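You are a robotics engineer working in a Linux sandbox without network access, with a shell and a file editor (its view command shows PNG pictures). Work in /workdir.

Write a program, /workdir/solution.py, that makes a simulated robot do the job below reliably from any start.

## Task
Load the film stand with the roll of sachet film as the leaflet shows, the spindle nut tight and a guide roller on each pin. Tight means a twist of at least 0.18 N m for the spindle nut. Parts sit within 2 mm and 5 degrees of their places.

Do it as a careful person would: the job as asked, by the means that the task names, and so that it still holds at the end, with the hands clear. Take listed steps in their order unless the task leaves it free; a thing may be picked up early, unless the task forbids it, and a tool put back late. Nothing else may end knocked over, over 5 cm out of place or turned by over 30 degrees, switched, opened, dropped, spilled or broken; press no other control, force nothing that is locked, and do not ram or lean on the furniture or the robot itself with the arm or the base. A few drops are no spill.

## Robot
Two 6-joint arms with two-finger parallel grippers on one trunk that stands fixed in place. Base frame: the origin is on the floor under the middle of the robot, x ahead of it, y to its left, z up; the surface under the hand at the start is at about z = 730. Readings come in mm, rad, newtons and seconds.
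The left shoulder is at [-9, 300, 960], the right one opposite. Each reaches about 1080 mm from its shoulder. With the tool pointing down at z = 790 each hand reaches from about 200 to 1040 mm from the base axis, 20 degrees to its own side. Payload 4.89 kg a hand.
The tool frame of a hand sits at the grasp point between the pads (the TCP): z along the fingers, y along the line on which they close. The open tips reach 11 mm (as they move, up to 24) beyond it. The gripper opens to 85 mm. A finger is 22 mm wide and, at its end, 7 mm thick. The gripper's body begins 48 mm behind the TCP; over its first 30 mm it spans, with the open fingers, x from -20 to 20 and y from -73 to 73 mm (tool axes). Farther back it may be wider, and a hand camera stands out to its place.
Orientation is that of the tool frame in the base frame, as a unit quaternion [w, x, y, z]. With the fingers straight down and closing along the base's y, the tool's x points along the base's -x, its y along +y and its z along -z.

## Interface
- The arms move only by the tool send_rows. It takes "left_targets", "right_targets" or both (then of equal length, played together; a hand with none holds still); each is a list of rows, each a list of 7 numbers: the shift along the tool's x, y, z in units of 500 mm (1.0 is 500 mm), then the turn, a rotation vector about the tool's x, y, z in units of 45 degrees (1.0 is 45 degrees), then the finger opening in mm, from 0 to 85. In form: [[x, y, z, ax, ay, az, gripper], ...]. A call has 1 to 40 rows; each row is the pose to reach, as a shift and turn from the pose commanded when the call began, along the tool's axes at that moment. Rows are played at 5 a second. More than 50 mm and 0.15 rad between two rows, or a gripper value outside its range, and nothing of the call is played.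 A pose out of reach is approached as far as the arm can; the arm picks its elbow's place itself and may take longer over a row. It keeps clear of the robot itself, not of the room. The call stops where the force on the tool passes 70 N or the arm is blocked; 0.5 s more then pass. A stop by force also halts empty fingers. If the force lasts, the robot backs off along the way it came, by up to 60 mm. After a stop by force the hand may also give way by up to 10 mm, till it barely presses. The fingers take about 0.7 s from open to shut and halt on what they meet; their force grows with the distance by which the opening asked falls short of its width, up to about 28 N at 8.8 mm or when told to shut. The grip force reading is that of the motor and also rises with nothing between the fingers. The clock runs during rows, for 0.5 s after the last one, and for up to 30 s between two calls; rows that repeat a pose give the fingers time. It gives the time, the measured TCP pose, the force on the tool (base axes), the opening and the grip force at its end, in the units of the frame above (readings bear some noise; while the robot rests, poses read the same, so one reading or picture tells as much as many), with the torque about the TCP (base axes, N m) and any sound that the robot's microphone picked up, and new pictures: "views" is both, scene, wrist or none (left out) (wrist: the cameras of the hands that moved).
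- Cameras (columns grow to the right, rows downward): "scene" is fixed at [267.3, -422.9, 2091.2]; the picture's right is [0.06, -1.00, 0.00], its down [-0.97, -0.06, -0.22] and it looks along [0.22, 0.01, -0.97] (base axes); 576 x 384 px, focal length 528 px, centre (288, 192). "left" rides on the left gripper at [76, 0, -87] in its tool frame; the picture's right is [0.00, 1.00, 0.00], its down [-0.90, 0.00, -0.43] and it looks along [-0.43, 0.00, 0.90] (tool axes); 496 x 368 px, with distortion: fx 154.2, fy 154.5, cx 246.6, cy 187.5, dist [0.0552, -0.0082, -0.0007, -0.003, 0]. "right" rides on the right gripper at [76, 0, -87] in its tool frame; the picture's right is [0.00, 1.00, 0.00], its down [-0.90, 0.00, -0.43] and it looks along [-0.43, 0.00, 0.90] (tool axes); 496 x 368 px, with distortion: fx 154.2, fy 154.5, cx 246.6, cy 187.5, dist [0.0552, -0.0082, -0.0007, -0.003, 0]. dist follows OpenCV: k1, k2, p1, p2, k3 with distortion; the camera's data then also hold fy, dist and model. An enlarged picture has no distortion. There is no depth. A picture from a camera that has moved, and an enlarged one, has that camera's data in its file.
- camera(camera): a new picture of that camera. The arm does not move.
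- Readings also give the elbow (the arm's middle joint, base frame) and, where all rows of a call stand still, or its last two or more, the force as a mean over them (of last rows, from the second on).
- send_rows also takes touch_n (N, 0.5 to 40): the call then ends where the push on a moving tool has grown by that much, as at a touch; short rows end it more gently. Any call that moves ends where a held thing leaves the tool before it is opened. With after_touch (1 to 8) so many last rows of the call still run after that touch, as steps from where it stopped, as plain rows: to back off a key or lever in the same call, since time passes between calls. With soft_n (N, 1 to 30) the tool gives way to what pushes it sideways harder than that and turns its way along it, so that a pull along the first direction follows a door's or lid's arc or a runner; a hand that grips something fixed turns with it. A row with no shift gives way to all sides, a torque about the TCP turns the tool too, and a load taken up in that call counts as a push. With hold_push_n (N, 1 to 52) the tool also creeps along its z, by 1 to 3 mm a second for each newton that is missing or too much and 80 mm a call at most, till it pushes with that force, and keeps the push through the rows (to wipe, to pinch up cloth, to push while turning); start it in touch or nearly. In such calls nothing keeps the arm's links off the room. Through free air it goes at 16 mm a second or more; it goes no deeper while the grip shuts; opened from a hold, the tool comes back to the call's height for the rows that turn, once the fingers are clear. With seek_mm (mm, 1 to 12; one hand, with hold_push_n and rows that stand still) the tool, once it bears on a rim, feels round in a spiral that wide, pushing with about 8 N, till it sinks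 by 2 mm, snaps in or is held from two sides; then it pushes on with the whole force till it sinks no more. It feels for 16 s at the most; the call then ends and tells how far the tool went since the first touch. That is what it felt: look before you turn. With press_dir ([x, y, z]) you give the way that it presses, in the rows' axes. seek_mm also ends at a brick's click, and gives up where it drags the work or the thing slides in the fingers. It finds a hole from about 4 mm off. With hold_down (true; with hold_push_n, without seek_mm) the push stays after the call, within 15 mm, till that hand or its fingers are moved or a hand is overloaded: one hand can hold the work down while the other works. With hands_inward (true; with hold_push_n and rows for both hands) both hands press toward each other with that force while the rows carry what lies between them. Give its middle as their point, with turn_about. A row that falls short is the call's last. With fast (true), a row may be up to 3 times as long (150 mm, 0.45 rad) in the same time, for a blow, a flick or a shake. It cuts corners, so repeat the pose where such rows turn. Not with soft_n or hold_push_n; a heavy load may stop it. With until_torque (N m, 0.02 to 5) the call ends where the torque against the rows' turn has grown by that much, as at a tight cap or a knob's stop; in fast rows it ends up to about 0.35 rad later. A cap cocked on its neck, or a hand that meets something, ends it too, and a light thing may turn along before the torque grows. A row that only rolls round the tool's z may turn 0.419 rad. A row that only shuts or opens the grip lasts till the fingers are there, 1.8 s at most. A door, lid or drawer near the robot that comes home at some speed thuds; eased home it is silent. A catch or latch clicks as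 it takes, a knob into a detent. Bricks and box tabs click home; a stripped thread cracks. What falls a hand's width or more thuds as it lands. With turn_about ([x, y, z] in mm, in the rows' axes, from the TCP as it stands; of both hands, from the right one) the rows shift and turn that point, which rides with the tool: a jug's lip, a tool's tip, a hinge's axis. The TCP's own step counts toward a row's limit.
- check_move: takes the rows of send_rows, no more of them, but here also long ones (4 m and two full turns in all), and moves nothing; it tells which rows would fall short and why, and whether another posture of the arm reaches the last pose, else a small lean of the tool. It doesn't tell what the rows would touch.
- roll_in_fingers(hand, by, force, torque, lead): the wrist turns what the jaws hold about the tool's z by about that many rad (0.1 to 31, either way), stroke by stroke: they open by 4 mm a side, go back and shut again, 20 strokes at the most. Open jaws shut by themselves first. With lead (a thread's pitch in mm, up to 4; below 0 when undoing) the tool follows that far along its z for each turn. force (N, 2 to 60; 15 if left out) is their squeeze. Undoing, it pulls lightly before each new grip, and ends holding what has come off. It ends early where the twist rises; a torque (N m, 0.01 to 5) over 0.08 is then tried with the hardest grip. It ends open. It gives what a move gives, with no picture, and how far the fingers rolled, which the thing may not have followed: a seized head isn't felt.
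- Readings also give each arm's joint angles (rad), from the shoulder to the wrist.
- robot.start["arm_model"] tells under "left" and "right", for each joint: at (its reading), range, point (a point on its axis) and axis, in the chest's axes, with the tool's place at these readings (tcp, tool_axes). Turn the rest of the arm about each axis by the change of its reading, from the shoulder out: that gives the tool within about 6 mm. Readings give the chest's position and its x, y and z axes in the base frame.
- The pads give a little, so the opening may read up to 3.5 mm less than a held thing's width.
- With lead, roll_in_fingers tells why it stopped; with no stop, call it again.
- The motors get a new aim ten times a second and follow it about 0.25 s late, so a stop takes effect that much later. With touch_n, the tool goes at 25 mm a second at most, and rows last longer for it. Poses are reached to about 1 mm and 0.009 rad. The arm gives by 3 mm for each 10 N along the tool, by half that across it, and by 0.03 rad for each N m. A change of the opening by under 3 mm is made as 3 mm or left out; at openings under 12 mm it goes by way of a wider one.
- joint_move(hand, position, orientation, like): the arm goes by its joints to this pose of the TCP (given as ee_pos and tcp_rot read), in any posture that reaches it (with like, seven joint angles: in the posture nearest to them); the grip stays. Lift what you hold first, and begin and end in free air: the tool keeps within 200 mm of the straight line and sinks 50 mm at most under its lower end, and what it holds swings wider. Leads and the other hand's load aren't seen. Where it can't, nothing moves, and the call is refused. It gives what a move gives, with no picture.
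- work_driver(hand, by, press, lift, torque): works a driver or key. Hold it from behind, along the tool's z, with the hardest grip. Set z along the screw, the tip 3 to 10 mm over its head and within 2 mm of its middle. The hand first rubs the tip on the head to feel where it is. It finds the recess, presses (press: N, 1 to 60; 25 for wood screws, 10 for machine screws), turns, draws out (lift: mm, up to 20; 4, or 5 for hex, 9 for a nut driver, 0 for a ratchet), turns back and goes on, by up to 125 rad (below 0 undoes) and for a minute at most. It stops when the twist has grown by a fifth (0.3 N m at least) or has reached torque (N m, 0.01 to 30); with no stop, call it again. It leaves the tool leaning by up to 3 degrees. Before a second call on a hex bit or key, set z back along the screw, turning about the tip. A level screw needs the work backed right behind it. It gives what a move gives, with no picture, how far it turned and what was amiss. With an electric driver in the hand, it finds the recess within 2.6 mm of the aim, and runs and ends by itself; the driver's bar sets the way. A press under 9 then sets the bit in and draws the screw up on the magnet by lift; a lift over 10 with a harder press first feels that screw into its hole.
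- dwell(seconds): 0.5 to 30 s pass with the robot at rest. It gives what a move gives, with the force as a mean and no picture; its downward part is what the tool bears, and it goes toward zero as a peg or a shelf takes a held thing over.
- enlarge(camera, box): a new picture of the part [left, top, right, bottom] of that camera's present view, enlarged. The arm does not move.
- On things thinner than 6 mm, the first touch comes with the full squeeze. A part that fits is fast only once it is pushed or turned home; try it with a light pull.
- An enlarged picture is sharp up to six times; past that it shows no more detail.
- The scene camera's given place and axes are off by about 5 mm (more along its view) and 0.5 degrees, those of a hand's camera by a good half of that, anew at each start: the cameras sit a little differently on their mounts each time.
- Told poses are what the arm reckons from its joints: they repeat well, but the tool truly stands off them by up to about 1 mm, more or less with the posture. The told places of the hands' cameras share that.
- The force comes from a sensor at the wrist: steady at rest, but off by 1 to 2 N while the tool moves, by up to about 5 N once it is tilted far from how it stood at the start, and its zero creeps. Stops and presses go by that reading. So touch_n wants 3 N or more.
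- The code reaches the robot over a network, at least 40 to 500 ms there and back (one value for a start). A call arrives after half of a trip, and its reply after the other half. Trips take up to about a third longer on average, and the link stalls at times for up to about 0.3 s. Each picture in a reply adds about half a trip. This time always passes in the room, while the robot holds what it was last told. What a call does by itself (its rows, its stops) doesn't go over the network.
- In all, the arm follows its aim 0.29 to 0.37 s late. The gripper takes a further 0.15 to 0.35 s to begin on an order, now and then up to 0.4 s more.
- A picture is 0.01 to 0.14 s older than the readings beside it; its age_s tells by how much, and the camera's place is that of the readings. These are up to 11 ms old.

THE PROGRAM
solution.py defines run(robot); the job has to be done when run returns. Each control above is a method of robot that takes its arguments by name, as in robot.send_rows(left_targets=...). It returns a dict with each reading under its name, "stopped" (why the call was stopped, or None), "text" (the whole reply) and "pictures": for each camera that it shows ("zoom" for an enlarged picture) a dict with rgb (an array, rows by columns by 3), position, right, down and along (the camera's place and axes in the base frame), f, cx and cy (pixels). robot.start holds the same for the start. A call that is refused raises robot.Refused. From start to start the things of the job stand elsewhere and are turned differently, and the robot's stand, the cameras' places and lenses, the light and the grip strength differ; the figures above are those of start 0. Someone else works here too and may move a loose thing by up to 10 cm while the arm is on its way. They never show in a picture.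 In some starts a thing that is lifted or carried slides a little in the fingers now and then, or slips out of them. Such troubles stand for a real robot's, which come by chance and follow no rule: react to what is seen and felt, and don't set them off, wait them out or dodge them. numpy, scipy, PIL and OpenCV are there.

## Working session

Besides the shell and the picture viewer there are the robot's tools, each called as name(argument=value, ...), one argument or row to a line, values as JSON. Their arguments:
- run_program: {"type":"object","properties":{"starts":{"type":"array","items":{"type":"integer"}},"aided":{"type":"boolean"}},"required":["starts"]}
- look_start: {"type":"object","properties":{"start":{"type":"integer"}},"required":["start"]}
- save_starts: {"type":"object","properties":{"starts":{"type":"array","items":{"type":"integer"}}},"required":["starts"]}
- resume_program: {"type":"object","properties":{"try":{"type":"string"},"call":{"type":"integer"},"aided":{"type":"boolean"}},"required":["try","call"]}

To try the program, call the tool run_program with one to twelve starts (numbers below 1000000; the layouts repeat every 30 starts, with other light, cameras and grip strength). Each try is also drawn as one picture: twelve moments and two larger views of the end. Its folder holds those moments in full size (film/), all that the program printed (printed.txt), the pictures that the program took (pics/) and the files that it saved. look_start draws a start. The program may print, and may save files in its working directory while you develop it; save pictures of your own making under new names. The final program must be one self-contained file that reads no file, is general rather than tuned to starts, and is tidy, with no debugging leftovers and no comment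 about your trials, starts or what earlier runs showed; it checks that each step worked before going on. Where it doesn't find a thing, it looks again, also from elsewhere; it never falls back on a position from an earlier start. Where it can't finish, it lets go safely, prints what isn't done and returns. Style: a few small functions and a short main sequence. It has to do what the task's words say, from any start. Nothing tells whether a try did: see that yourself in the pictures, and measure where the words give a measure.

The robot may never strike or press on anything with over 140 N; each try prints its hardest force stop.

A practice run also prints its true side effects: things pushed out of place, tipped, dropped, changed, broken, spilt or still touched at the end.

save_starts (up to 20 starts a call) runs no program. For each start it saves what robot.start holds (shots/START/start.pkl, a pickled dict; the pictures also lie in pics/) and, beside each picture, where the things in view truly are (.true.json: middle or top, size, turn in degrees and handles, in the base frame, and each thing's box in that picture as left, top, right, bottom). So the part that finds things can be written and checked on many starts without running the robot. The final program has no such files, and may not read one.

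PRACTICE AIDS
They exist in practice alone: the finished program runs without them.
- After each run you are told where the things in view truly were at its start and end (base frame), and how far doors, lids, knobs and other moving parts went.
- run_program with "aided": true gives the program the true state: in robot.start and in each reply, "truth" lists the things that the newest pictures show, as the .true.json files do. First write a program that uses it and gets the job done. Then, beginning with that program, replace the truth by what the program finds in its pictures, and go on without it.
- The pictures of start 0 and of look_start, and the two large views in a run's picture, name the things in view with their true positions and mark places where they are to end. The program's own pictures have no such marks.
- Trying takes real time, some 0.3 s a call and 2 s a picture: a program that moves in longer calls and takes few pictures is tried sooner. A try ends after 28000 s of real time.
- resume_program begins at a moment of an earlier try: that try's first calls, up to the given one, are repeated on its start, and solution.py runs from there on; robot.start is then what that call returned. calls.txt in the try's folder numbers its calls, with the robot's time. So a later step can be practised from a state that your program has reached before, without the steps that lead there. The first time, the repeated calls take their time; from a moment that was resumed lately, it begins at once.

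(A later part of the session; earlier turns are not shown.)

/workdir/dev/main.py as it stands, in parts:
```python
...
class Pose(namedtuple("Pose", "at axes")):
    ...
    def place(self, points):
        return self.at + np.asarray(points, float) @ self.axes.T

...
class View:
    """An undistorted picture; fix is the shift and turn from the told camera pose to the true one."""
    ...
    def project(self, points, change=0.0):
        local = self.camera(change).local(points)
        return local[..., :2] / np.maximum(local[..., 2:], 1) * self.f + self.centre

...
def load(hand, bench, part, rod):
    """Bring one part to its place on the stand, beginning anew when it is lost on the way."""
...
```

View /workdir/dev/m.png

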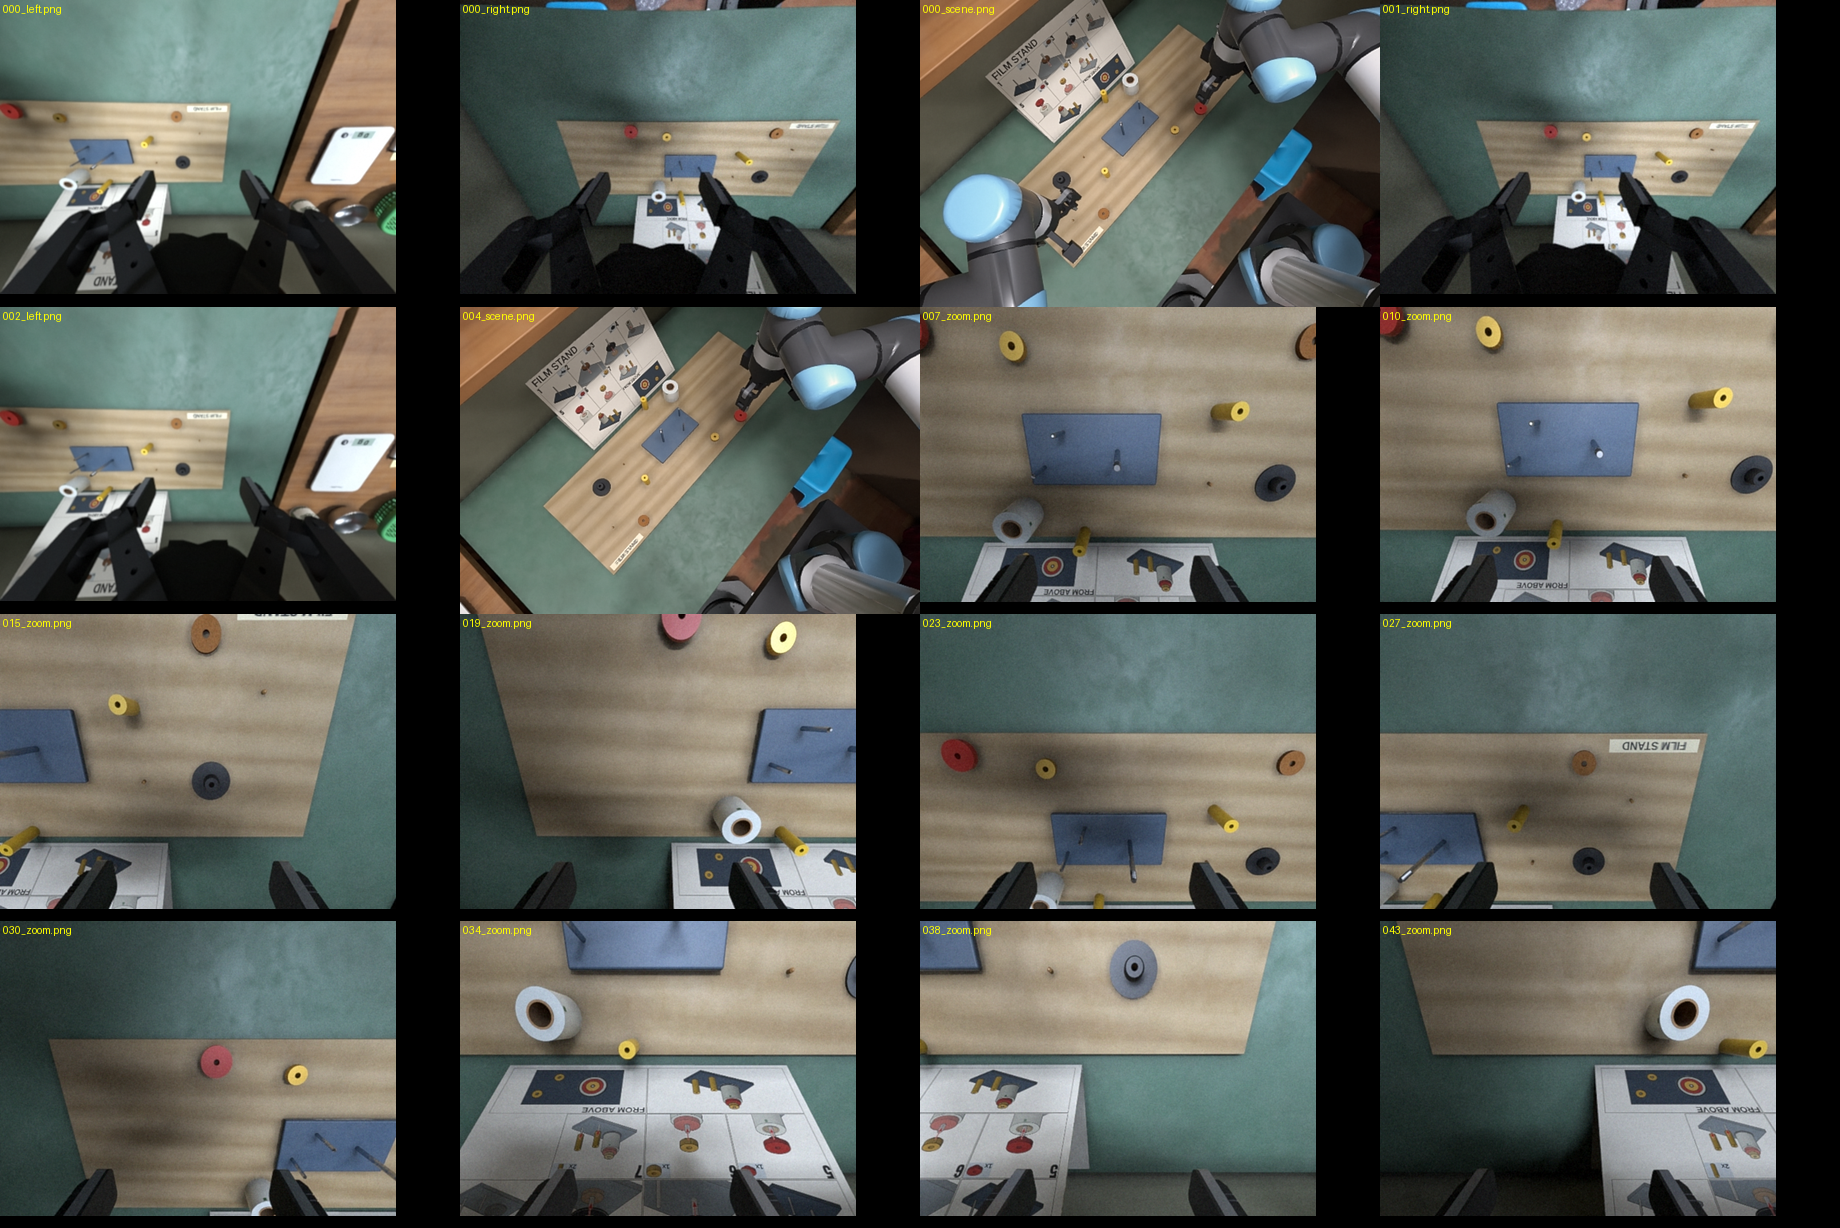

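```bash
cd /workdir && cat runs/020_start146/pics/007_zoom.json; cat > dev/t146.py <<'E'
import sys,json,numpy as np,cv2
sys.path.insert(0,'dev')
from main import *
def loadv(p):
    j=json.load(open(p+'.json'));j['rgb']=cv2.imread(p+'.png')[...,::-1];return View(j)
v=loadv('runs/020_start146/pics/007_zoom')
b=v.light[...,2]-v.light[...,0]
plate=Pose(np.array([685,-410,754.]),np.eye(3))
for nm,P in (('around',[(x,y,0) for x in (-66,66) for y in range(-110,111,10)]),('plate',[(x,y,0) for x in (-36,36) for y in range(-80,81,10)])):
    u,w=v.project(plate.place(P)).astype(int).T;print(nm,np.percentile(b[w,u],[5,50,95]))
E
python3 dev/t146.py
```

```text
{"position": [635.3, -376.4, 1077.9], "right": [-0.0011, 1.0, -0.0012], "down": [0.9025, 0.0015, 0.4307], "along": [0.4307, -0.0006, -0.9025], "f": 270.6, "cx": 246.9, "cy": 261.8, "age_s": 0.021}around [-0.24865961 -0.20449662 -0.1475085 ]
plate [0.37797425 0.40140152 0.45248425]
```

save_starts(
  starts=[1000,1001,1002,1003,1004,1005,1006,1007,1008,1009,1010,1011,1012,1013,1014,1015,1016,1017,1018,1019],
)

```text
shots/1000: start.pkl, pics/000_scene.true.json, pics/000_right.true.json, pics/000_left.true.json
shots/1001: start.pkl, pics/000_scene.true.json, pics/000_right.true.json, pics/000_left.true.json
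shots/1002: start.pkl, pics/000_scene.true.json, pics/000_right.true.json, pics/000_left.true.json
shots/1003: start.pkl, pics/000_scene.true.json, pics/000_right.true.json, pics/000_left.true.json
shots/1004: start.pkl, pics/000_scene.true.json, pics/000_right.true.json, pics/000_left.true.json
shots/1005: start.pkl, pics/000_scene.true.json, pics/000_right.true.json, pics/000_left.true.json
shots/1006: start.pkl, pics/000_scene.true.json, pics/000_right.true.json, pics/000_left.true.json
shots/1007: start.pkl, pics/000_scene.true.json, pics/000_right.true.json, pics/000_left.true.json
shots/1008: start.pkl, pics/000_scene.true.json, pics/000_right.true.json, pics/000_left.true.json
shots/1009: start.pkl, pics/000_scene.true.json, pics/000_right.true.json, pics/000_left.true.json
shots/1010: start.pkl, pics/000_scene.true.json, pics/000_right.true.json, pics/000_left.true.json
shots/1011: start.pkl, pics/000_scene.true.json, pics/000_right.true.json, pics/000_left.true.json
shots/1012: start.pkl, pics/000_scene.true.json, pics/000_right.true.json, pics/000_left.true.json
shots/1013: start.pkl, pics/000_scene.true.json, pics/000_right.true.json, pics/000_left.true.json
shots/1014: start.pkl, pics/000_scene.true.json, pics/000_right.true.json, pics/000_left.true.json
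shots/1015: start.pkl, pics/000_scene.true.json, pics/000_right.true.json, pics/000_left.true.json
shots/1016: start.pkl, pics/000_scene.true.json, pics/000_right.true.json, pics/000_left.true.json
shots/1017: start.pkl, pics/000_scene.true.json, pics/000_right.true.json, pics/000_left.true.json
shots/1018: start.pkl, pics/000_scene.true.json, pics/000_right.true.json, pics/000_left.true.json
shots/1019: start.pkl, pics/000_scene.true.json, pics/000_right.true.json, pics/000_left.true.json
```

save_starts(
  starts=[1020,1021,1022,1023,1024,1025,1026,1027,1028,1029,1030,1031,1032,1033,1034,1035,1036,1037,1038,1039],
)

```text
shots/1020: start.pkl, pics/000_scene.true.json, pics/000_right.true.json, pics/000_left.true.json
shots/1021: start.pkl, pics/000_scene.true.json, pics/000_right.true.json, pics/000_left.true.json
shots/1022: start.pkl, pics/000_scene.true.json, pics/000_right.true.json, pics/000_left.true.json
shots/1023: start.pkl, pics/000_scene.true.json, pics/000_right.true.json, pics/000_left.true.json
shots/1024: start.pkl, pics/000_scene.true.json, pics/000_right.true.json, pics/000_left.true.json
shots/1025: start.pkl, pics/000_scene.true.json, pics/000_right.true.json, pics/000_left.true.json
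shots/1026: start.pkl, pics/000_scene.true.json, pics/000_right.true.json, pics/000_left.true.json
shots/1027: start.pkl, pics/000_scene.true.json, pics/000_right.true.json, pics/000_left.true.json
shots/1028: start.pkl, pics/000_scene.true.json, pics/000_right.true.json, pics/000_left.true.json
shots/1029: start.pkl, pics/000_scene.true.json, pics/000_right.true.json, pics/000_left.true.json
shots/1030: start.pkl, pics/000_scene.true.json, pics/000_right.true.json, pics/000_left.true.json
shots/1031: start.pkl, pics/000_scene.true.json, pics/000_right.true.json, pics/000_left.true.json
shots/1032: start.pkl, pics/000_scene.true.json, pics/000_right.true.json, pics/000_left.true.json
shots/1033: start.pkl, pics/000_scene.true.json, pics/000_right.true.json, pics/000_left.true.json
shots/1034: start.pkl, pics/000_scene.true.json, pics/000_right.true.json, pics/000_left.true.json
shots/1035: start.pkl, pics/000_scene.true.json, pics/000_right.true.json, pics/000_left.true.json
shots/1036: start.pkl, pics/000_scene.true.json, pics/000_right.true.json, pics/000_left.true.json
shots/1037: start.pkl, pics/000_scene.true.json, pics/000_right.true.json, pics/000_left.true.json
shots/1038: start.pkl, pics/000_scene.true.json, pics/000_right.true.json, pics/000_left.true.json
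shots/1039: start.pkl, pics/000_scene.true.json, pics/000_right.true.json, pics/000_left.true.json
```

save_starts(
  starts=[1040,1041,1042,1043,1044,1045,1046,1047,1048,1049,1050,1051,1052,1053,1054,1055,1056,1057,1058,1059],
)

```text
shots/1040: start.pkl, pics/000_scene.true.json, pics/000_right.true.json, pics/000_left.true.json
shots/1041: start.pkl, pics/000_scene.true.json, pics/000_right.true.json, pics/000_left.true.json
shots/1042: start.pkl, pics/000_scene.true.json, pics/000_right.true.json, pics/000_left.true.json
shots/1043: start.pkl, pics/000_scene.true.json, pics/000_right.true.json, pics/000_left.true.json
shots/1044: start.pkl, pics/000_scene.true.json, pics/000_right.true.json, pics/000_left.true.json
shots/1045: start.pkl, pics/000_scene.true.json, pics/000_right.true.json, pics/000_left.true.json
shots/1046: start.pkl, pics/000_scene.true.json, pics/000_right.true.json, pics/000_left.true.json
shots/1047: start.pkl, pics/000_scene.true.json, pics/000_right.true.json, pics/000_left.true.json
shots/1048: start.pkl, pics/000_scene.true.json, pics/000_right.true.json, pics/000_left.true.json
shots/1049: start.pkl, pics/000_scene.true.json, pics/000_right.true.json, pics/000_left.true.json
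shots/1050: start.pkl, pics/000_scene.true.json, pics/000_right.true.json, pics/000_left.true.json
shots/1051: start.pkl, pics/000_scene.true.json, pics/000_right.true.json, pics/000_left.true.json
shots/1052: start.pkl, pics/000_scene.true.json, pics/000_right.true.json, pics/000_left.true.json
shots/1053: start.pkl, pics/000_scene.true.json, pics/000_right.true.json, pics/000_left.true.json
shots/1054: start.pkl, pics/000_scene.true.json, pics/000_right.true.json, pics/000_left.true.json
shots/1055: start.pkl, pics/000_scene.true.json, pics/000_right.true.json, pics/000_left.true.json
shots/1056: start.pkl, pics/000_scene.true.json, pics/000_right.true.json, pics/000_left.true.json
shots/1057: start.pkl, pics/000_scene.true.json, pics/000_right.true.json, pics/000_left.true.json
shots/1058: start.pkl, pics/000_scene.true.json, pics/000_right.true.json, pics/000_left.true.json
shots/1059: start.pkl, pics/000_scene.true.json, pics/000_right.true.json, pics/000_left.true.json
```

save_starts(
  starts=[1060,1061,1062,1063,1064,1065,1066,1067,1068,1069,1070,1071,1072,1073,1074,1075,1076,1077,1078,1079],
)

```text
shots/1060: start.pkl, pics/000_scene.true.json, pics/000_right.true.json, pics/000_left.true.json
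shots/1061: start.pkl, pics/000_scene.true.json, pics/000_right.true.json, pics/000_left.true.json
shots/1062: start.pkl, pics/000_scene.true.json, pics/000_right.true.json, pics/000_left.true.json
shots/1063: start.pkl, pics/000_scene.true.json, pics/000_right.true.json, pics/000_left.true.json
shots/1064: start.pkl, pics/000_scene.true.json, pics/000_right.true.json, pics/000_left.true.json
shots/1065: start.pkl, pics/000_scene.true.json, pics/000_right.true.json, pics/000_left.true.json
shots/1066: start.pkl, pics/000_scene.true.json, pics/000_right.true.json, pics/000_left.true.json
shots/1067: start.pkl, pics/000_scene.true.json, pics/000_right.true.json, pics/000_left.true.json
shots/1068: start.pkl, pics/000_scene.true.json, pics/000_right.true.json, pics/000_left.true.json
shots/1069: start.pkl, pics/000_scene.true.json, pics/000_right.true.json, pics/000_left.true.json
shots/1070: start.pkl, pics/000_scene.true.json, pics/000_right.true.json, pics/000_left.true.json
shots/1071: start.pkl, pics/000_scene.true.json, pics/000_right.true.json, pics/000_left.true.json
shots/1072: start.pkl, pics/000_scene.true.json, pics/000_right.true.json, pics/000_left.true.json
shots/1073: start.pkl, pics/000_scene.true.json, pics/000_right.true.json, pics/000_left.true.json
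shots/1074: start.pkl, pics/000_scene.true.json, pics/000_right.true.json, pics/000_left.true.json
shots/1075: start.pkl, pics/000_scene.true.json, pics/000_right.true.json, pics/000_left.true.json
shots/1076: start.pkl, pics/000_scene.true.json, pics/000_right.true.json, pics/000_left.true.json
shots/1077: start.pkl, pics/000_scene.true.json, pics/000_right.true.json, pics/000_left.true.json
shots/1078: start.pkl, pics/000_scene.true.json, pics/000_right.true.json, pics/000_left.true.json
shots/1079: start.pkl, pics/000_scene.true.json, pics/000_right.true.json, pics/000_left.true.json
```

```bash
cd /workdir && head -c 700 shots/1000/pics/000_scene.true.json; echo; cat > dev/cast.py <<'E'
import sys,json,glob,pickle,numpy as np,cv2
sys.path.insert(0,'dev')
from main import *
def undist(p):
    if p.get('dist') is None: return p
    K=np.array([[p['f'],0,p['cx']-.5],[0,p.get('fy',p['f']),p['cy']-.5],[0,0,1]]);K2=K.copy();K2[1,1]=p['f']
    q=dict(p);q['rgb']=cv2.undistort(p['rgb'],K,np.array(p['dist'],float),None,K2);return q
def truth(s):
    T={}
    for c in ('scene','right','left'):
        j=json.load(open(f'shots/{s}/pics/000_{c}.true.json'))
        for t in (j if isinstance(j,list) else j['things']): T[t['name']+str(np.round(t['middle']).tolist())]=t
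    return list(T.values())
def starts(): return sorted(int(d.split('/')[1]) for d in glob.glob('shots/*'))
def standof(s):
    for t in truth(s):
        if t['name']=='film stand base': return np.array(t['middle'])+[0,35,-44]
        if t['name']=='film stand work board': return np.array(t['middle'])+[10,35,13]
if __name__=='__main__':
  R={}
  for s in starts():
    st=pickle.load(open(f'shots/{s}/start.pkl','rb'));at=standof(s)
    if at is None: continue
    plate=Pose(at-[0,35,0],np.eye(3))
    for c in ('scene','right','left'):
        v=View(undist(st['pictures'][c]));b=v.light[...,2]-v.light[...,0];row=[]
        for P in ([(x,y,-14) for x in (-80,80) for y in range(-110,111,10)],[(x,y,0) for x in (-36,0,36) for y in range(-80,81,10)],[(x,y,-24) for x in (-200,-230) for y in range(-300,301,10)]):
            u,w=np.clip(v.project(plate.place(P)),0,v.size-1).astype(int).T;row.append((np.median(b[w,u]),np.std(b[w,u]),np.median(v.rgb[w,u])))
        if row[0][1]<.1 and row[1][1]<.12 and min(row[0][2],row[1][2])>35: R.setdefault(c,[]).append((s,row[0][0],row[1][0],row[1][0]-row[0][0],row[2][0]-row[0][0]))
  np.set_printoptions(precision=2,suppress=True)
  for c,r in R.items():
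    r=np.array(r);print(c,len(r));print(np.percentile(r[:,1:],[0,2,10,50,90,98,100],axis=0).T, r[r[:,1].argsort()[[0,1,2,-3,-2,-1]],0])
E
python3 dev/cast.py
```

```text
{"time_s": 0.0, "things": [{"name": "cork brake ring", "centre": [475.0, -373.0, 744.0], "size": [36.0, 36.0, 8.0], "yaw": 18.0, "tilt": 0, "foot_top_z": [740.0, 748.0], "box": [294, 236, 312, 254]}, {"name": "flanged hub", "centre": [608.0, -53.0, 750.0], "size": [60.0, 60.0, 21.0], "yaw": 170.0, "tilt": 0, "foot_top_z": [740.0, 761.0], "box": [142, 326, 173, 355]}, {"name": "film roll", "centre": [651.0, -594.0, 771.0], "size": [54.0, 54.0, 62.0], "yaw": -109.0, "tilt": 0, "foot_top_z": [740.0, 802.0], "box": [277, 109, 301, 143]}, {"name": "clamping cone", "centre": [505.0, -643.0, 750.0], "size": [44.0, 44.0, 21.0], "yaw": 85.0, "tilt": 0, "foot_top_z": [740.0, 761.0], "box": [344, 136, Traceback (most recent call last):
  File "/workdir/dev/cast.py", line 22, in <module>
    st=pickle.load(open(f'shots/{s}/start.pkl','rb'));at=standof(s)
                                                         ~~~~~~~^^^
  File "/workdir/dev/cast.py", line 16, in standof
    for t in truth(s):
             ~~~~~^^^
  File "/workdir/dev/cast.py", line 12, in truth
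    for t in (j if isinstance(j,list) else j['things']): T[t['name']+str(np.round(t['middle']).tolist())]=t
                                                                                  ~^^^^^^^^^^
KeyError: 'middle'
```

```bash
cd /workdir && sed -i "s/t\['middle'\]/t['centre']/g" dev/cast.py && python3 dev/cast.py
```

```text
right 36
[[-0.56 -0.5  -0.44 -0.35 -0.28 -0.25 -0.25]
 [ 0.12  0.18  0.23  0.31  0.4   0.43  0.46]
 [ 0.64  0.64  0.66  0.68  0.7   0.71  0.71]
 [ 0.41  0.41  0.41  0.44  0.45  0.46  0.46]] [1036. 1039. 1007. 1070. 1000. 1003.]
left 41
[[-0.52 -0.52 -0.48 -0.37 -0.3  -0.25 -0.25]
 [ 0.18  0.19  0.22  0.33  0.43  0.45  0.46]
 [ 0.67  0.68  0.69  0.71  0.73  0.74  0.74]
 [ 0.31  0.39  0.41  0.44  0.46  0.46  0.47]] [1056. 1034. 1062. 1011. 1026. 1060.]
scene 51
[[-0.51 -0.48 -0.46 -0.37 -0.29 -0.24 -0.23]
 [ 0.15  0.15  0.19  0.27  0.36  0.41  0.42]
 [ 0.59  0.61  0.62  0.64  0.67  0.69  0.71]
 [ 0.39  0.4   0.4   0.42  0.44  0.45  0.45]] [  10. 1071. 1036.   16. 1011. 1048.]
```

```bash
cd /workdir && cut -c1-250 runs/020_start143/log.txt; echo; head -32 runs/020_start144/log.txt | cut -c1-250; echo; sed -n '/TESTDROP flanged/,+45p' runs/020_start144/log.txt | cut -c1-250
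```

```text
[   28]       ! [ 634.7 -325.5  879.8] F [ 0.2 -0.3  0.6] ['stopped in row 9 (right hand): the force..']
[   32] stand [ 635.2 -325.4  753.5] yaw -0.11 fix [-0.4  2.9  4. ]
[   36]    survey#1 roll 1.02 [ 535 -352  770] t0; nut 1.01 [ 626 -526  748] t0; roller 0.97 [ 773 -294  770] t0; cone 0.94 [ 727 -538  750] t0; roller 0.94 [ 521 -269  770] t0; hub 0.90 [ 739 -109  750] t0
[   41]    survey#2 ring 1.00 [487  23 744] t0; nut 0.90 [ 520 -268  754] t90; hub 0.90 [ 739 -110  750] t0; nut 0.75 [488  59 754] t90; nut 0.59 [ 766 -292  753] t90; nut 0.51 [ 823 -174  742] t42
[   46]    survey#3 ring 0.97 [487  23 744] t0; hub 0.83 [723 -99 767] t42; nut 0.73 [482  59 754] t90; nut 0.51 [480 -22 754] t90
[   46]    fit#4 brake ring [486.5  22.6 746.2] tilt 2.8 agr 0.89 d [-0.5  0.   2.7]
[   46] grasp brake ring [486.5  22.6 743.5] tilt 0.0 tool z [0.0, -0.0, -1.0] y [0.87, 0.5, 0.0] lean 0 held [-0. -0. 21.] open 52.0 room 14.3 head 1.5
[   52]    fit#5 brake ring [486.4  22.6 744.1] tilt 0.5 agr 0.87 d [-0.2 -0.   0.6]
[   60] TROUBLE in pick : the fingers did not close on the brake ring as they should
[   68]    fit#6 brake ring None 
[   68]    fit#7 brake ring None 
[   68]    fit#8 brake ring None 
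[   68]    fit#9 brake ring None 
[   68]    fit#10 brake ring None 
[   68]    fit#11 brake ring None 
[   68] on rod brake ring None
[   76]    survey#12 ring 0.99 [513 -23 744] t0; hub 0.83 [724 -99 767] t42
[   79]    survey#13 ring 0.97 [513 -23 744] t0; hub 0.90 [ 740 -112  750] t0; nut 0.88 [ 521 -267  753] t90
[   79]    fit#14 brake ring [512.4 -23.2 746.9] tilt 3.4 agr 0.86 d [-0.7 -0.   3.4]
[   79] grasp brake ring [512.4 -23.2 743.5] tilt 0.0 tool z [-0.0, -0.0, -1.0] y [-0.0, 1.0, -0.0] lean 0 held [ 0.  0. 21.] open 52.0 room 41.4 head 1.5
[   84]    fit#15 brake ring [512.5 -23.1 744. ] tilt 0.5 agr 0.90 d [0.2 0.1 0.5]
[   92] picked gap 35.2 force 22.9
[  103]       ! [ 633.  -263.4  945. ] F [-2.1 -0.1 -1.4] ['heard: thud']
[  103] TESTDROP brake ring [ 634.  -263.6  945. ] [ 0. -1. -0.]
[  107] TROUBLE in find_on_rod : a pose was out of reach
[  107] TROUBLE in load : a pose was out of reach
[  109] END cpu 6

[   25]       ! [ 685.8 -374.7  880.2] F [-0.6  0.2  0.9] ['stopped in row 8 (right hand): the force..']
[   29] stand [ 685.3 -374.6  753.9] yaw 0.08 fix [ 2.3 -1.6 -1. ]
[   33]    survey#1 cone 1.04 [ 672 -553  750] t0; roller 0.96 [ 773 -378  771] t0; nut 0.60 [ 557 -273  754] t90
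[   36]    survey#2 nut 1.03 [ 555 -274  748] t0; ring 0.98 [ 618 -120  744] t0; roller 0.98 [625  -3 771] t0; hub 0.96 [703 -28 750] t0; roller 0.93 [ 771 -377  771] t0; nut 0.83 [ 868 -239  738] t0; nut 0.60 [ 856 -419  744] t65
[   36]    fit#3 brake ring [ 617.5 -119.6  745.6] tilt 0.4 agr 0.82 d [-0.2 -0.   1.7]
[   36] grasp brake ring [ 617.5 -119.6  743.9] tilt 0.0 tool z [-0.0, 0.0, -1.0] y [0.0, 1.0, 0.0] lean 0 held [-0. -0. 21.] open 52.0 room 17.9 head 1.5
[   41]    fit#4 brake ring [ 617.1 -119.9  744.3] tilt 0.5 agr 0.92 d [-0.3 -0.2  0.4]
[   49] TROUBLE in pick : the fingers did not close on the brake ring as they should
[   56]    fit#5 brake ring None 
[   56]    fit#6 brake ring None 
[   56]    fit#7 brake ring None 
[   56]    fit#8 brake ring None 
[   56]    fit#9 brake ring None 
[   56]    fit#10 brake ring None 
[   56] on rod brake ring None
[   61]    survey#11 nut 1.02 [ 555 -274  748] t0; roller 1.00 [ 774 -380  771] t0; ring 0.98 [655 -83 744] t0; roller 0.98 [625  -3 771] t0; hub 0.96 [704 -28 750] t0; roll 0.69 [ 862 -237  770] t0; nut 0.68 [ 868 -243  738] t0
[   64]    survey#12 nut 1.03 [ 555 -274  748] t0; ring 0.99 [655 -83 744] t0; hub 0.98 [703 -28 750] t0; roller 0.97 [625  -3 771] t0; nut 0.80 [ 771 -374  754] t90; nut 0.50 [ 864 -386  738] t0
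[   64]    fit#13 brake ring [654.8 -83.1 746.6] tilt 11.9 agr 0.92 d [-0.2 -0.2  2.7]
[   64] grasp brake ring [654.8 -83.1 743.9] tilt 0.0 tool z [-0.0, 0.0, -1.0] y [0.0, 1.0, 0.0] lean 0 held [-0.  0. 21.] open 52.0 room 11.3 head 1.5
[   69]    fit#14 brake ring [654.4 -83.5 744.2] tilt 0.4 agr 0.88 d [-0.5 -0.4  0.3]
[   76] picked gap 36.0 force 23.9
[   76]    mount plan (0, np.float64(71.0))
[   85]    fit#15 brake ring [ 685.9 -373.8  884.8] tilt 1.0 agr 0.79 d [ 0.2  0.1 -0.4]
[   85]    held [-0.2  0.1 21.4] axis [0.009, -0.005, -1.0] change [-0.2  0.1  0.4]
[   87]    fit#16 brake ring [ 685.5 -374.9  864.3] tilt 0.2 agr 0.81 d [-0.   0.   0.1]
[   87]    held [-0.2  0.1 21.3] axis [0.008, -0.005, -1.0] change [ 0.   0.  -0.1]
[   87]    mount plan (0, np.float64(71.0))
[  102]    fit#17 brake ring [ 685.6 -374.4  758.2] tilt 1.1 agr 0.75 d [0.3 0.2 0.3]
[  102] on rod brake ring [0.3 0.2 0.3] tilt 1.1
[  108]    survey#18 hub 1.00 [703 -29 750] t0; roller 0.93 [624  -3 771] t0
[  108]    fit#19 flanged hub [702.5 -28.8 750.7] tilt 0.3 agr 0.89 d [-0.1 -0.1  0.3]
[  108]    fit#20 flanged hub [701.8 -28.8 755.3] tilt 178.8 agr 0.48 d [-0.7  0.   4.6]

[  131] TESTDROP flanged hub [ 671.  -416.2  945. ] [ 0.5 -0.8 -0.2]
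[  138]    fit#23 flanged hub None 
[  138]    fit#24 flanged hub None 
[  138]    fit#25 flanged hub None 
[  138]    fit#26 flanged hub None 
[  138]    fit#27 flanged hub None 
[  138] on rod flanged hub None
[  143]    survey#28 cone 1.04 [ 673 -553  750] t0; roller 0.97 [ 773 -378  771] t0; nut 0.59 [ 557 -272  754] t90
[  148]    survey#29 nut 1.02 [ 555 -274  748] t0; roller 0.98 [625  -3 771] t0; roller 0.93 [ 784 -398  750] t90; nut 0.89 [ 868 -238  738] t0; nut 0.59 [ 857 -417  744] t65
[  154]    survey#30 cone 1.04 [ 672 -552  750] t0; roll 0.94 [ 737 -717  771] t0; nut 0.57 [ 867 -611  738] t0
[  158]    survey#31 
[  162]    survey#32 nut 0.96 [ 555 -273  748] t0
[  167]    survey#33 roller 0.96 [625  -3 771] t0; nut 0.96 [ 555 -273  748] t0
[  171]    survey#34 nut 0.88 [ 867 -244  738] t0; nut 0.88 [624  -5 754] t90
[  176]    survey#35 roller 1.00 [ 772 -380  771] t0
[  180]    survey#36 cone 1.03 [ 672 -553  750] t0; roll 1.02 [ 734 -720  771] t0; roller 1.01 [ 772 -377  771] t0
[  184]    survey#37 roll 0.90 [ 733 -711  777] t20; nut 0.55 [ 866 -603  738] t0
[  187]    survey#38 
[  194]    survey#39 roller 1.01 [626  -4 771] t0
[  194] TROUBLE in find_part : the flanged hub was not found
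[  200]    fit#40 flanged hub None 
[  200]    fit#41 flanged hub None 
[  200]    fit#42 flanged hub None 
[  200]    fit#43 flanged hub None 
[  200]    fit#44 flanged hub None 
[  200] on rod flanged hub None
[  205]    survey#45 cone 1.03 [ 672 -553  750] t0; roller 0.97 [ 773 -378  771] t0; nut 0.61 [ 557 -272  754] t90
[  209]    survey#46 nut 1.02 [ 555 -273  748] t0; roller 0.99 [625  -2 771] t0; roller 0.93 [ 784 -397  750] t90; nut 0.86 [ 868 -238  738] t0; nut 0.58 [ 857 -416  744] t65
[  216]    survey#47 cone 1.04 [ 672 -552  750] t0; roll 0.95 [ 737 -717  771] t0; nut 0.56 [ 866 -610  738] t0
[  220]    survey#48 
[  224]    survey#49 nut 0.97 [ 555 -273  748] t0
[  228]    survey#50 nut 0.97 [ 555 -274  748] t0; roller 0.95 [625  -3 771] t0
[  233]    survey#51 nut 0.88 [624  -4 754] t90; nut 0.87 [ 867 -244  738] t0
[  237]    survey#52 roller 1.00 [ 772 -380  771] t0
[  241]    survey#53 cone 1.03 [ 672 -553  750] t0; roll 1.02 [ 733 -720  771] t0; roller 1.02 [ 772 -377  771] t0
[  246]    survey#54 roll 0.90 [ 733 -711  777] t20; nut 0.55 [ 867 -603  738] t0
[  248]    survey#55 
[  256]    survey#56 roller 1.00 [625  -4 771] t0
[  256] TROUBLE in find_part : the flanged hub was not found
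[  262]    fit#57 flanged hub None 
[  262]    fit#58 flanged hub None 
[  262]    fit#59 flanged hub None 
[  262]    fit#60 flanged hub None 
[  262]    fit#61 flanged hub None 
[  262] on rod flanged hub None
[  267]    survey#62 cone 1.04 [ 672 -553  750] t0; roller 0.97 [ 773 -378  771] t0
```

```bash
cd /workdir && sed -n '/TESTDROP flanged/,+62p' runs/020_start141/log.txt | cut -c1-250; echo ...; tail -48 runs/020_start141/log.txt | cut -c1-250
```

```text
[   98] TESTDROP flanged hub [ 620.1 -242.3  945. ] [-0.  -1.  -0.1]
[  106]    fit#13 flanged hub None 
[  106]    fit#14 flanged hub None 
[  106]    fit#15 flanged hub None 
[  106]    fit#16 flanged hub None 
[  106]    fit#17 flanged hub None 
[  106] on rod flanged hub None
[  111]    survey#18 nut 0.99 [ 629 -636  747] t0; roller 0.98 [ 730 -382  770] t0; roll 0.98 [ 702 -628  770] t0; roller 0.92 [ 528 -317  770] t0; hub 0.91 [ 620 -288  764] t0
[  115]    survey#19 roller 1.01 [ 729 -383  770] t0; hub 1.01 [ 623 -283  750] t0
[  115]    fit#20 flanged hub [ 622.7 -282.1  750.5] tilt 0.2 agr 0.85 d [-0.2  0.4  0.6]
[  115]    fit#21 flanged hub [ 621.7 -282.2  757.1] tilt 178.9 agr 0.44 d [-1.1 -0.1  6.6]
[  115] grasp flanged hub [ 622.7 -282.1  749.9] tilt 0.0 tool z [-0.0, 0.0, -1.0] y [0.0, 1.0, 0.0] lean 0 held [-0.   0.  19.6] open 40.6 room 16.3 head 5.5
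[  119]    fit#22 flanged hub [ 622.1 -281.7  750.5] tilt 0.2 agr 0.75 d [-0.7  0.4  0.6]
[  119]    fit#23 flanged hub None 
[  126] picked gap 24.4 force 20.8
[  126]    mount plan (0, np.float64(75.0))
[  132]       ! [ 634.6 -375.2  910.3] F [ 0.5 -0.3  0.7] ['stopped in row 3 (right hand): the held thing left the tool; the commanded pose is now the measured one']
[  132] TROUBLE in mount : a move was stopped: stopped in row 3 (right hand): the held thing left the tool; the commanded pose is now the measured one
[  136]    fit#24 flanged hub None 
[  136]    fit#25 flanged hub None 
[  136]    fit#26 flanged hub None 
[  136]    fit#27 flanged hub None 
[  136]    fit#28 flanged hub None 
[  136] on rod flanged hub None
[  141]    survey#29 nut 0.99 [ 629 -636  747] t0; roller 0.98 [ 730 -381  770] t0; roll 0.98 [ 702 -628  770] t0; roller 0.90 [ 528 -316  770] t0; hub 0.85 [ 646 -435  768] t140; cone 0.70 [ 671 -689  761] t90
[  144]    survey#30 nut 1.01 [ 629 -636  747] t0; roller 1.00 [ 730 -381  770] t0; roll 1.00 [ 702 -628  770] t0; roller 0.96 [ 528 -316  770] t0; hub 0.88 [ 640 -432  785] t65; cone 0.87 [ 667 -699  750] t0
[  144]    fit#31 flanged hub [ 645.5 -434.   767.5] tilt 139.9 agr 0.63 d [  5.4  -1.8 -17.5]
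[  144]    fit#32 flanged hub None 
[  144] TROUBLE in plan_grasp : the flanged hub can't be gripped where it lies
[  144] TROUBLE in pick : the flanged hub can't be gripped where it lies
[  150]    fit#33 flanged hub None 
[  150]    fit#34 flanged hub None 
[  150]    fit#35 flanged hub None 
[  150]    fit#36 flanged hub None 
[  150]    fit#37 flanged hub None 
[  150] on rod flanged hub None
[  155]    survey#38 nut 1.00 [ 629 -636  747] t0; roller 1.00 [ 730 -381  770] t0; roll 0.98 [ 702 -628  770] t0; roller 0.97 [ 528 -316  770] t0; hub 0.88 [ 640 -432  785] t65; cone 0.85 [ 664 -691  754] t42
[  155]    fit#39 flanged hub [ 645.3 -434.1  767.7] tilt 139.9 agr 0.61 d [  5.6  -1.8 -17.3]
[  155]    fit#40 flanged hub None 
[  155] TROUBLE in plan_grasp : the flanged hub can't be gripped where it lies
[  155] TROUBLE in pick : the flanged hub can't be gripped where it lies
[  161]    fit#41 flanged hub None 
[  161]    fit#42 flanged hub None 
[  161]    fit#43 flanged hub None 
[  161]    fit#44 flanged hub None 
[  161]    fit#45 flanged hub None 
[  161] on rod flanged hub None
[  166]    survey#46 roller 1.00 [ 730 -381  770] t0; roll 1.00 [ 702 -628  770] t0; nut 0.99 [ 629 -636  747] t0; roller 0.94 [ 528 -317  770] t0; cone 0.91 [ 667 -699  750] t0; hub 0.88 [ 645 -435  768] t140
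[  166]    fit#47 flanged hub [ 645.6 -434.2  767.6] tilt 139.9 agr 0.62 d [ 0.4  0.3 -0.2]
[  166]    fit#48 flanged hub None 
[  166] grasp flanged hub [ 645.6 -434.2  767.6] tilt 139.9 tool z [0.34, 0.04, -0.94] y [0.45, 0.87, 0.2] lean 125 held [10.   0.  19.4] open 76.0 room 2.8 head 6.2
[  171]    fit#49 flanged hub [ 645.1 -433.6  768.7] tilt 139.9 agr 0.76 d [-0.5  0.6  1. ]
[  171]    fit#50 flanged hub None 
[  178] picked gap 59.6 force 21.1
[  194]       ! [ 588.1 -154.8  776.1] F [1.  0.1 2.2] ['stopped in row 36 (right hand): the forc..']
[  197] set down [ 587.  -155.   775.2] tool z [-0.79, -0.0, -0.62]
[  202]    fit#51 flanged hub None 
[  202]    fit#52 flanged hub None 
[  202]    fit#53 flanged hub None 
[  202]    fit#54 flanged hub None 
[  202]    fit#55 flanged hub None 
[  202] on rod flanged hub None
[  206]    survey#56 nut 1.00 [ 630 -636  747] t0; roller 0.99 [ 730 -381  770] t0; roll 0.98 [ 702 -628  770] t0; roller 0.92 [ 529 -316  770] t0; hub 0.83 [ 601 -179  769] t90; nut 0.81 [ 820 -430  745] t140
...
[  430]       ! [ 640.2 -528.6  945.1] F [ 0.5  0.6 -0.8] ['heard: thud', 'stopped in row 6 (right hand): the held thing left the tool; the commanded pose is now the measured one']
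[  434]    fit#101 spindle nut None 
[  434] on rod spindle nut None
[  438]    survey#102 roller 0.98 [ 730 -381  770] t0; nut 0.95 [ 594 -609  747] t0; roller 0.91 [ 528 -316  770] t0; nut 0.83 [ 819 -430  742] t42
[  441]    survey#103 nut 1.02 [ 595 -612  747] t0; roller 1.01 [ 731 -380  770] t0; nut 0.60 [ 803 -296  744] t65
[  441]    fit#104 spindle nut [ 595.9 -611.8  744.3] tilt 7.4 agr 0.60 d [ 1.1 -0.1 -3.1]
[  441]    fit#105 spindle nut [ 595.4 -611.6  748.2] tilt 173.3 agr 0.60 d [-0.5  0.3  3.9]
[  441] grasp spindle nut [ 595.4 -611.6  747.4] tilt 180.0 tool z [0.82, 0.0, -0.57] y [-0.0, 1.0, -0.0] lean 125 held [ 7.4  0.  18.2] open 44.0 room 99.2 head 1.5
[  447]    fit#106 spindle nut [ 594.9 -611.7  748.7] tilt 180.0 agr 0.64 d [-0.5 -0.1  1.3]
[  447]    fit#107 spindle nut None 
[  454] picked gap 27.7 force 20.5
[  470]       ! [ 582.2 -675.7  763.2] F [ 1.  -0.7  1.4] ['stopped in row 38 (right hand): the forc..']
[  473] set down [ 582.1 -675.   764.1] tool z [-0.79, 0.0, -0.62]
[  478]    fit#108 spindle nut None 
[  478] on rod spindle nut None
[  482]    survey#109 roller 0.97 [ 730 -381  770] t0; roller 0.91 [ 529 -316  770] t0
[  487]    survey#110 roller 0.97 [ 728 -382  770] t0; roller 0.93 [ 527 -316  770] t0; nut 0.66 [ 818 -227  737] t0; nut 0.59 [ 804 -424  744] t65
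[  491]    survey#111 roller 1.00 [ 727 -382  770] t0
[  494]    survey#112 roller 0.91 [ 729 -381  770] t0; nut 0.62 [ 826 -609  743] t90
[  498]    survey#113 
[  502]    survey#114 nut 0.87 [ 560 -676  753] t90; nut 0.61 [ 816 -595  737] t0; nut 0.60 [ 803 -398  744] t65
[  502]    fit#115 spindle nut [ 559.3 -676.   754.8] tilt 91.3 agr 0.63 d [-0.5 -0.4  1.4]
[  502]    fit#116 spindle nut None 
[  502] grasp spindle nut [ 559.3 -676.   754.8] tilt 91.3 tool z [0.72, -0.03, -0.69] y [0.02, 1.0, -0.02] lean 45 held [-1.1 -0.  20.4] open 44.0 room 169.3 head 3.5
[  506]    fit#117 spindle nut [ 558.7 -675.5  754.7] tilt 89.4 agr 0.78 d [-0.6  0.5 -0.1]
[  506]    fit#118 spindle nut None 
[  513] picked gap 27.7 force 20.6
[  513]    mount plan (0, np.float64(13.0))
[  522]    fit#119 spindle nut [ 630.2 -376.   887.3] tilt 3.4 agr 0.88 d [-3.8 -0.1 -1.7]
[  522]    held [ 0.5 -0.1 24.3] axis [0.663, 0.003, -0.749] change [ 1.5 -0.1  3.9]
[  524]    fit#120 spindle nut [ 634.8 -374.5  867.3] tilt 2.1 agr 0.71 d [ 0.1  0.3 -0. ]
[  524]    held [ 0.4  0.2 24.3] axis [0.669, -0.031, -0.743] change [-0.1  0.3 -0. ]
[  524]    mount plan (0, np.float64(15.0))
[  527]       ! [ 651.5 -374.6  872.1] F [0.4 0.3 1.1] ['stopped in row 3 (right hand): the force..']
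[  535]    fit#121 spindle nut [ 634.2 -375.1  853.8] tilt 0.2 agr 0.78 d [-0.4  0.2  8.4]
[  535] on rod spindle nut [-0.4  0.2  8.4] tilt 0.2
[  538]    fit#122 spindle nut [ 634.1 -375.2  854.1] tilt 0.6 agr 0.84 d [-0.5  0.1  8.7]
[  538] on rod spindle nut [-0.5  0.1  8.7] tilt 0.6
[  542] rolled 18.5 7 None [634.0, -375.0, 872.5] []
[  616]    fit#123 spindle nut [ 634.2 -375.3  850.7] tilt 0.2 agr 0.77 d [-0.4  0.   5.3]
[  616] on rod spindle nut [-0.4  0.   5.3] tilt 0.2
[  620] rolled 18.5 7 None [634.8, -375.0, 868.0] []
[  694]    fit#124 spindle nut [ 634.1 -375.1  847.3] tilt 0.7 agr 0.78 d [-0.5  0.3  1.9]
[  694] on rod spindle nut [-0.5  0.3  1.9] tilt 0.7
[  698] rolled 12.235 8 None [634.8, -374.7, 867.2] []
[  770] TROUBLE in find_on_rod : a pose was out of reach
[  770] TROUBLE in tighten : a pose was out of reach
[  771] END cpu 42
```

```bash
cd /workdir && tail -12 runs/020_start141/calls.txt; grep -n roll_in runs/020_start141/calls.txt; tail -8 runs/020_start143/calls.txt; cat > solution.py <<'E'
import numpy as np
def run(robot):
    print(robot.start["text"])
    try:
        for j in robot.start["arm_model"]["right"]["joints"]: print(j["range"])
    except Exception as e: print(e, robot.start.keys())
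E
python3 -c "
import pickle;s=pickle.load(open('shots/0/start.pkl','rb'));print(s['arm_model']['right'])"
```

```text
468 686.9 s send_rows
469 688.1 s send_rows
470 693.0 s send_rows
471 694.1 s send_rows
472 694.2 s enlarge
473 695.4 s send_rows
474 697.7 s send_rows
475 766.0 s roll_in_fingers
476 767.4 s send_rows
477 768.7 s send_rows
478 769.6 s send_rows
479 770.7 s send_rows
459:459 607.6 s roll_in_fingers
467:467 685.4 s roll_in_fingers
475:475 766.0 s roll_in_fingers
80 96.0 s send_rows
81 100.1 s send_rows
82 101.3 s send_rows
83 103.2 s send_rows
84 105.0 s send_rows
85 106.3 s send_rows
86 107.3 s send_rows
87 108.6 s send_rows
{'at': [-0.47735, -0.37699, 0.0, 2.03942, 1.66312, 1.57097, -0.47456], 'range': [[-2.96706, 2.96706], [-1.65806, 1.95477], [0.0, 0.0], [0.03491, 2.86234], [-1.15192, 4.76475], [-2.96706, 2.96706], [-3.05433, 3.05433]], 'point': [[60.0, -420.0, 0.0], [123.4, -297.4, 0.0], [123.4, -297.4, 0.0], [-75.8, -341.9, 395.2], [271.0, -521.2, 359.3], [329.3, -408.4, 359.3], [418.2, -454.4, 259.4]], 'axis': [[0.0, 0.0, 1.0], [0.4594, 0.8882, 0.0], [0.0, 0.0, 0.0], [0.4594, 0.8882, 0.0], [-0.4594, -0.8882, 0.0], [-0.8882, 0.4594, -0.0007], [0.0006, -0.0005, -1.0]], 'slides': [False, False, False, False, False, False, False], 'tcp': [418.3, -454.5, 117.3], 'tool_axes': [[-1.0, 0.0029, -0.0006], [0.0029, 1.0, -0.0005], [0.0006, -0.0005, -1.0]]}
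```

resume_program(
  try="020_start141",
  call=478,
)

```text
start 141: the program ran to its end; ended at 770 s after 0 calls; force stops 0; side effects: none; picture: runs/025_start141/film.png
truly, at the start (base frame, mm): cork brake ring middle [558.0, -113.0, 744.0], turned -21.0 degrees; flanged hub middle [644.0, -172.0, 750.0], turned 144.0 degrees; film roll middle [701.0, -625.0, 771.0], turned -22.0 degrees; clamping cone middle [667.0, -701.0, 750.0], turned 104.0 degrees; guide roller middle [728.0, -381.0, 771.0], turned -51.0 degrees; guide roller middle [528.0, -317.0, 771.0], turned -174.0 degrees; spindle nut middle [630.0, -635.0, 748.0], turned -74.0 degrees; film stand base middle [635.0, -410.0, 798.0], turned -90.0 degrees; film stand work board middle [625.0, -410.0, 741.0], turned -90.0 degrees
truly, at the end (base frame, mm): cork brake ring middle [635.0, -375.0, 758.0], turned -13.0 degrees; flanged hub middle [635.0, -375.0, 772.0], turned 57.0 degrees; film roll middle [636.0, -375.0, 797.0], turned -22.0 degrees; clamping cone middle [635.0, -375.0, 827.0], turned 144.0 degrees; guide roller middle [728.0, -381.0, 771.0], turned -51.0 degrees; guide roller middle [528.0, -317.0, 771.0], turned -174.0 degrees; spindle nut middle [635.0, -375.0, 846.0], turned -170.0 degrees; film stand base middle [635.0, -410.0, 798.0], turned -90.0 degrees; film stand work board middle [625.0, -410.0, 741.0], turned -90.0 degrees; film stand leaflet middle [897.0, -410.0, 863.0], turned -90.0 degrees; kitchen scale tare button middle [564.0, 395.0, 779.0], slid to -0.0 (shut 0.0, open 2.0); kitchen scale middle [650.0, 450.0, 769.0], turned -90.0 degrees
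truly, parts that move: kitchen scale tare button slides from 0 (shut) to 2 (open) mm: -0 at the start, -0 to -0 on the way, -0 at the end
t: 769.6
left_ee_pos: [400.0, 349.5, 1100.0]
left_tcp_rot: [0.0, 0.0, 1.0, 0.0]
left_wrist_force: [0.7, -0.2, -1.2]
left_moment: [0.04, 0.1, 0.02]
left_finger_gap: 85.1
left_grip_force: 0.0
left_joint angles: [-0.192, -0.415, 0.0, 2.004, 1.588, 1.571, -0.192]
left_elbow: [-107.1, 380.0, 1349.0]
right_ee_pos: [634.7, -375.4, 945.0]
right_tcp_rot: [0.0, 0.999, -0.036, -0.003]
right_wrist_force: [0.2, -0.2, 0.1]
right_moment: [0.02, 0.03, -0.01]
right_finger_gap: 42.0
right_grip_force: 0.1
right_joint angles: [-0.157, 0.272, 0.0, 1.78, 2.049, 1.571, 3.056]
right_elbow: [174.0, -430.9, 1368.9]
right hand out of reach, approached as far as the arm can: row 1 (row 1: joint 6 at its end (1 is at the shoulder); short by 1.0 mm and 0.122 rad)
right joints allow a turn about the tool's z of: [0.0, -6.109]
chest position: [0.1, 0.0, 960.0]
chest axes: [[1.0, 0.0, 0.0], [0.0, 1.0, 0.0], [0.0, 0.0, 1.0]]
'joints' dict_keys(['stopped', 'text', 't', 'left_ee_pos', 'left_tcp_rot', 'left_wrist_force', 'left_moment', 'left_finger_gap', 'left_grip_force', 'left_joint angles', 'left_elbow', 'right_ee_pos', 'right_tcp_rot', 'right_wrist_force', 'right_moment', 'right_finger_gap', 'right_grip_force', 'right_joint angles', 'right_elbow', 'right hand out of reach, approached as far as the arm can', "right joints allow a turn about the tool's z of", 'chest position', 'chest axes', 'pictures', 'arm_model'])
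```

resume_program(
  try="020_start143",
  call=86,
)

```text
start 143: the program ran to its end; ended at 107 s after 0 calls; force stops 0; side effects: none; picture: runs/026_start143/film.png
truly, at the start (base frame, mm): cork brake ring middle [486.0, 23.0, 744.0], turned 123.0 degrees; flanged hub middle [737.0, -110.0, 750.0], turned -85.0 degrees; film roll middle [535.0, -352.0, 771.0], turned -159.0 degrees; clamping cone middle [728.0, -537.0, 750.0], turned 31.0 degrees; guide roller middle [771.0, -294.0, 771.0], turned -14.0 degrees; guide roller middle [520.0, -269.0, 771.0], turned 50.0 degrees; spindle nut middle [625.0, -525.0, 748.0], turned -113.0 degrees; film stand base middle [635.0, -360.0, 798.0], turned -90.0 degrees; film stand work board middle [625.0, -360.0, 741.0], turned -90.0 degrees
truly, at the end (base frame, mm): cork brake ring middle [633.0, -303.0, 758.0], turned 41.0 degrees; flanged hub middle [737.0, -110.0, 750.0], turned -85.0 degrees; film roll middle [535.0, -352.0, 771.0], turned -159.0 degrees; clamping cone middle [728.0, -537.0, 750.0], turned 31.0 degrees; guide roller middle [771.0, -294.0, 771.0], turned -14.0 degrees; guide roller middle [520.0, -269.0, 771.0], turned 50.0 degrees; spindle nut middle [625.0, -525.0, 748.0], turned -113.0 degrees; film stand base middle [635.0, -360.0, 798.0], turned -90.0 degrees; film stand work board middle [625.0, -360.0, 741.0], turned -90.0 degrees; film stand leaflet middle [901.0, -351.0, 863.0], turned -90.0 degrees; kitchen scale tare button middle [564.0, 445.0, 779.0], slid to -0.0 (shut 0.0, open 2.0); kitchen scale middle [650.0, 500.0, 769.0], turned -90.0 degrees
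truly, parts that move: kitchen scale tare button slides from 0 (shut) to 2 (open) mm: -0 at the start, -0 to -0 on the way, -0 at the end
t: 107.3
left_ee_pos: [400.1, 350.0, 1100.2]
left_tcp_rot: [0.0, 0.0, 1.0, 0.0]
left_wrist_force: [0.4, 0.0, 0.1]
left_moment: [0.01, 0.08, -0.03]
left_finger_gap: 85.2
left_grip_force: 0.0
left_joint angles: [-0.194, -0.415, 0.0, 2.004, 1.588, 1.571, -0.194]
left_elbow: [-107.1, 380.0, 1348.7]
right_ee_pos: [633.9, -263.7, 950.2]
right_tcp_rot: [0.389, 0.404, 0.731, -0.389]
right_wrist_force: [-1.1, -0.6, -2.0]
right_moment: [-0.12, -0.08, 0.21]
right_finger_gap: 56.4
right_grip_force: 0.1
right_joint angles: [0.412, 0.543, 0.0, 1.717, 1.962, 2.716, 1.616]
right_elbow: [258.1, -326.2, 1323.9]
right hand out of reach, approached as far as the arm can: row 1 (row 1: the arm would meet the robot's body; short by 6.0 mm and 0.14 rad)
right joints allow a turn about the tool's z of: [1.396, 0.0]
chest position: [0.1, -0.0, 960.1]
chest axes: [[1.0, 0.0, 0.0], [0.0, 1.0, 0.0], [0.0, 0.0, 1.0]]
'joints' dict_keys(['stopped', 'text', 't', 'left_ee_pos', 'left_tcp_rot', 'left_wrist_force', 'left_moment', 'left_finger_gap', 'left_grip_force', 'left_joint angles', 'left_elbow', 'right_ee_pos', 'right_tcp_rot', 'right_wrist_force', 'right_moment', 'right_finger_gap', 'right_grip_force', 'right_joint angles', 'right_elbow', 'right hand out of reach, approached as far as the arm can', "right joints allow a turn about the tool's z of", 'chest position', 'chest axes', 'pictures', 'arm_model'])
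```

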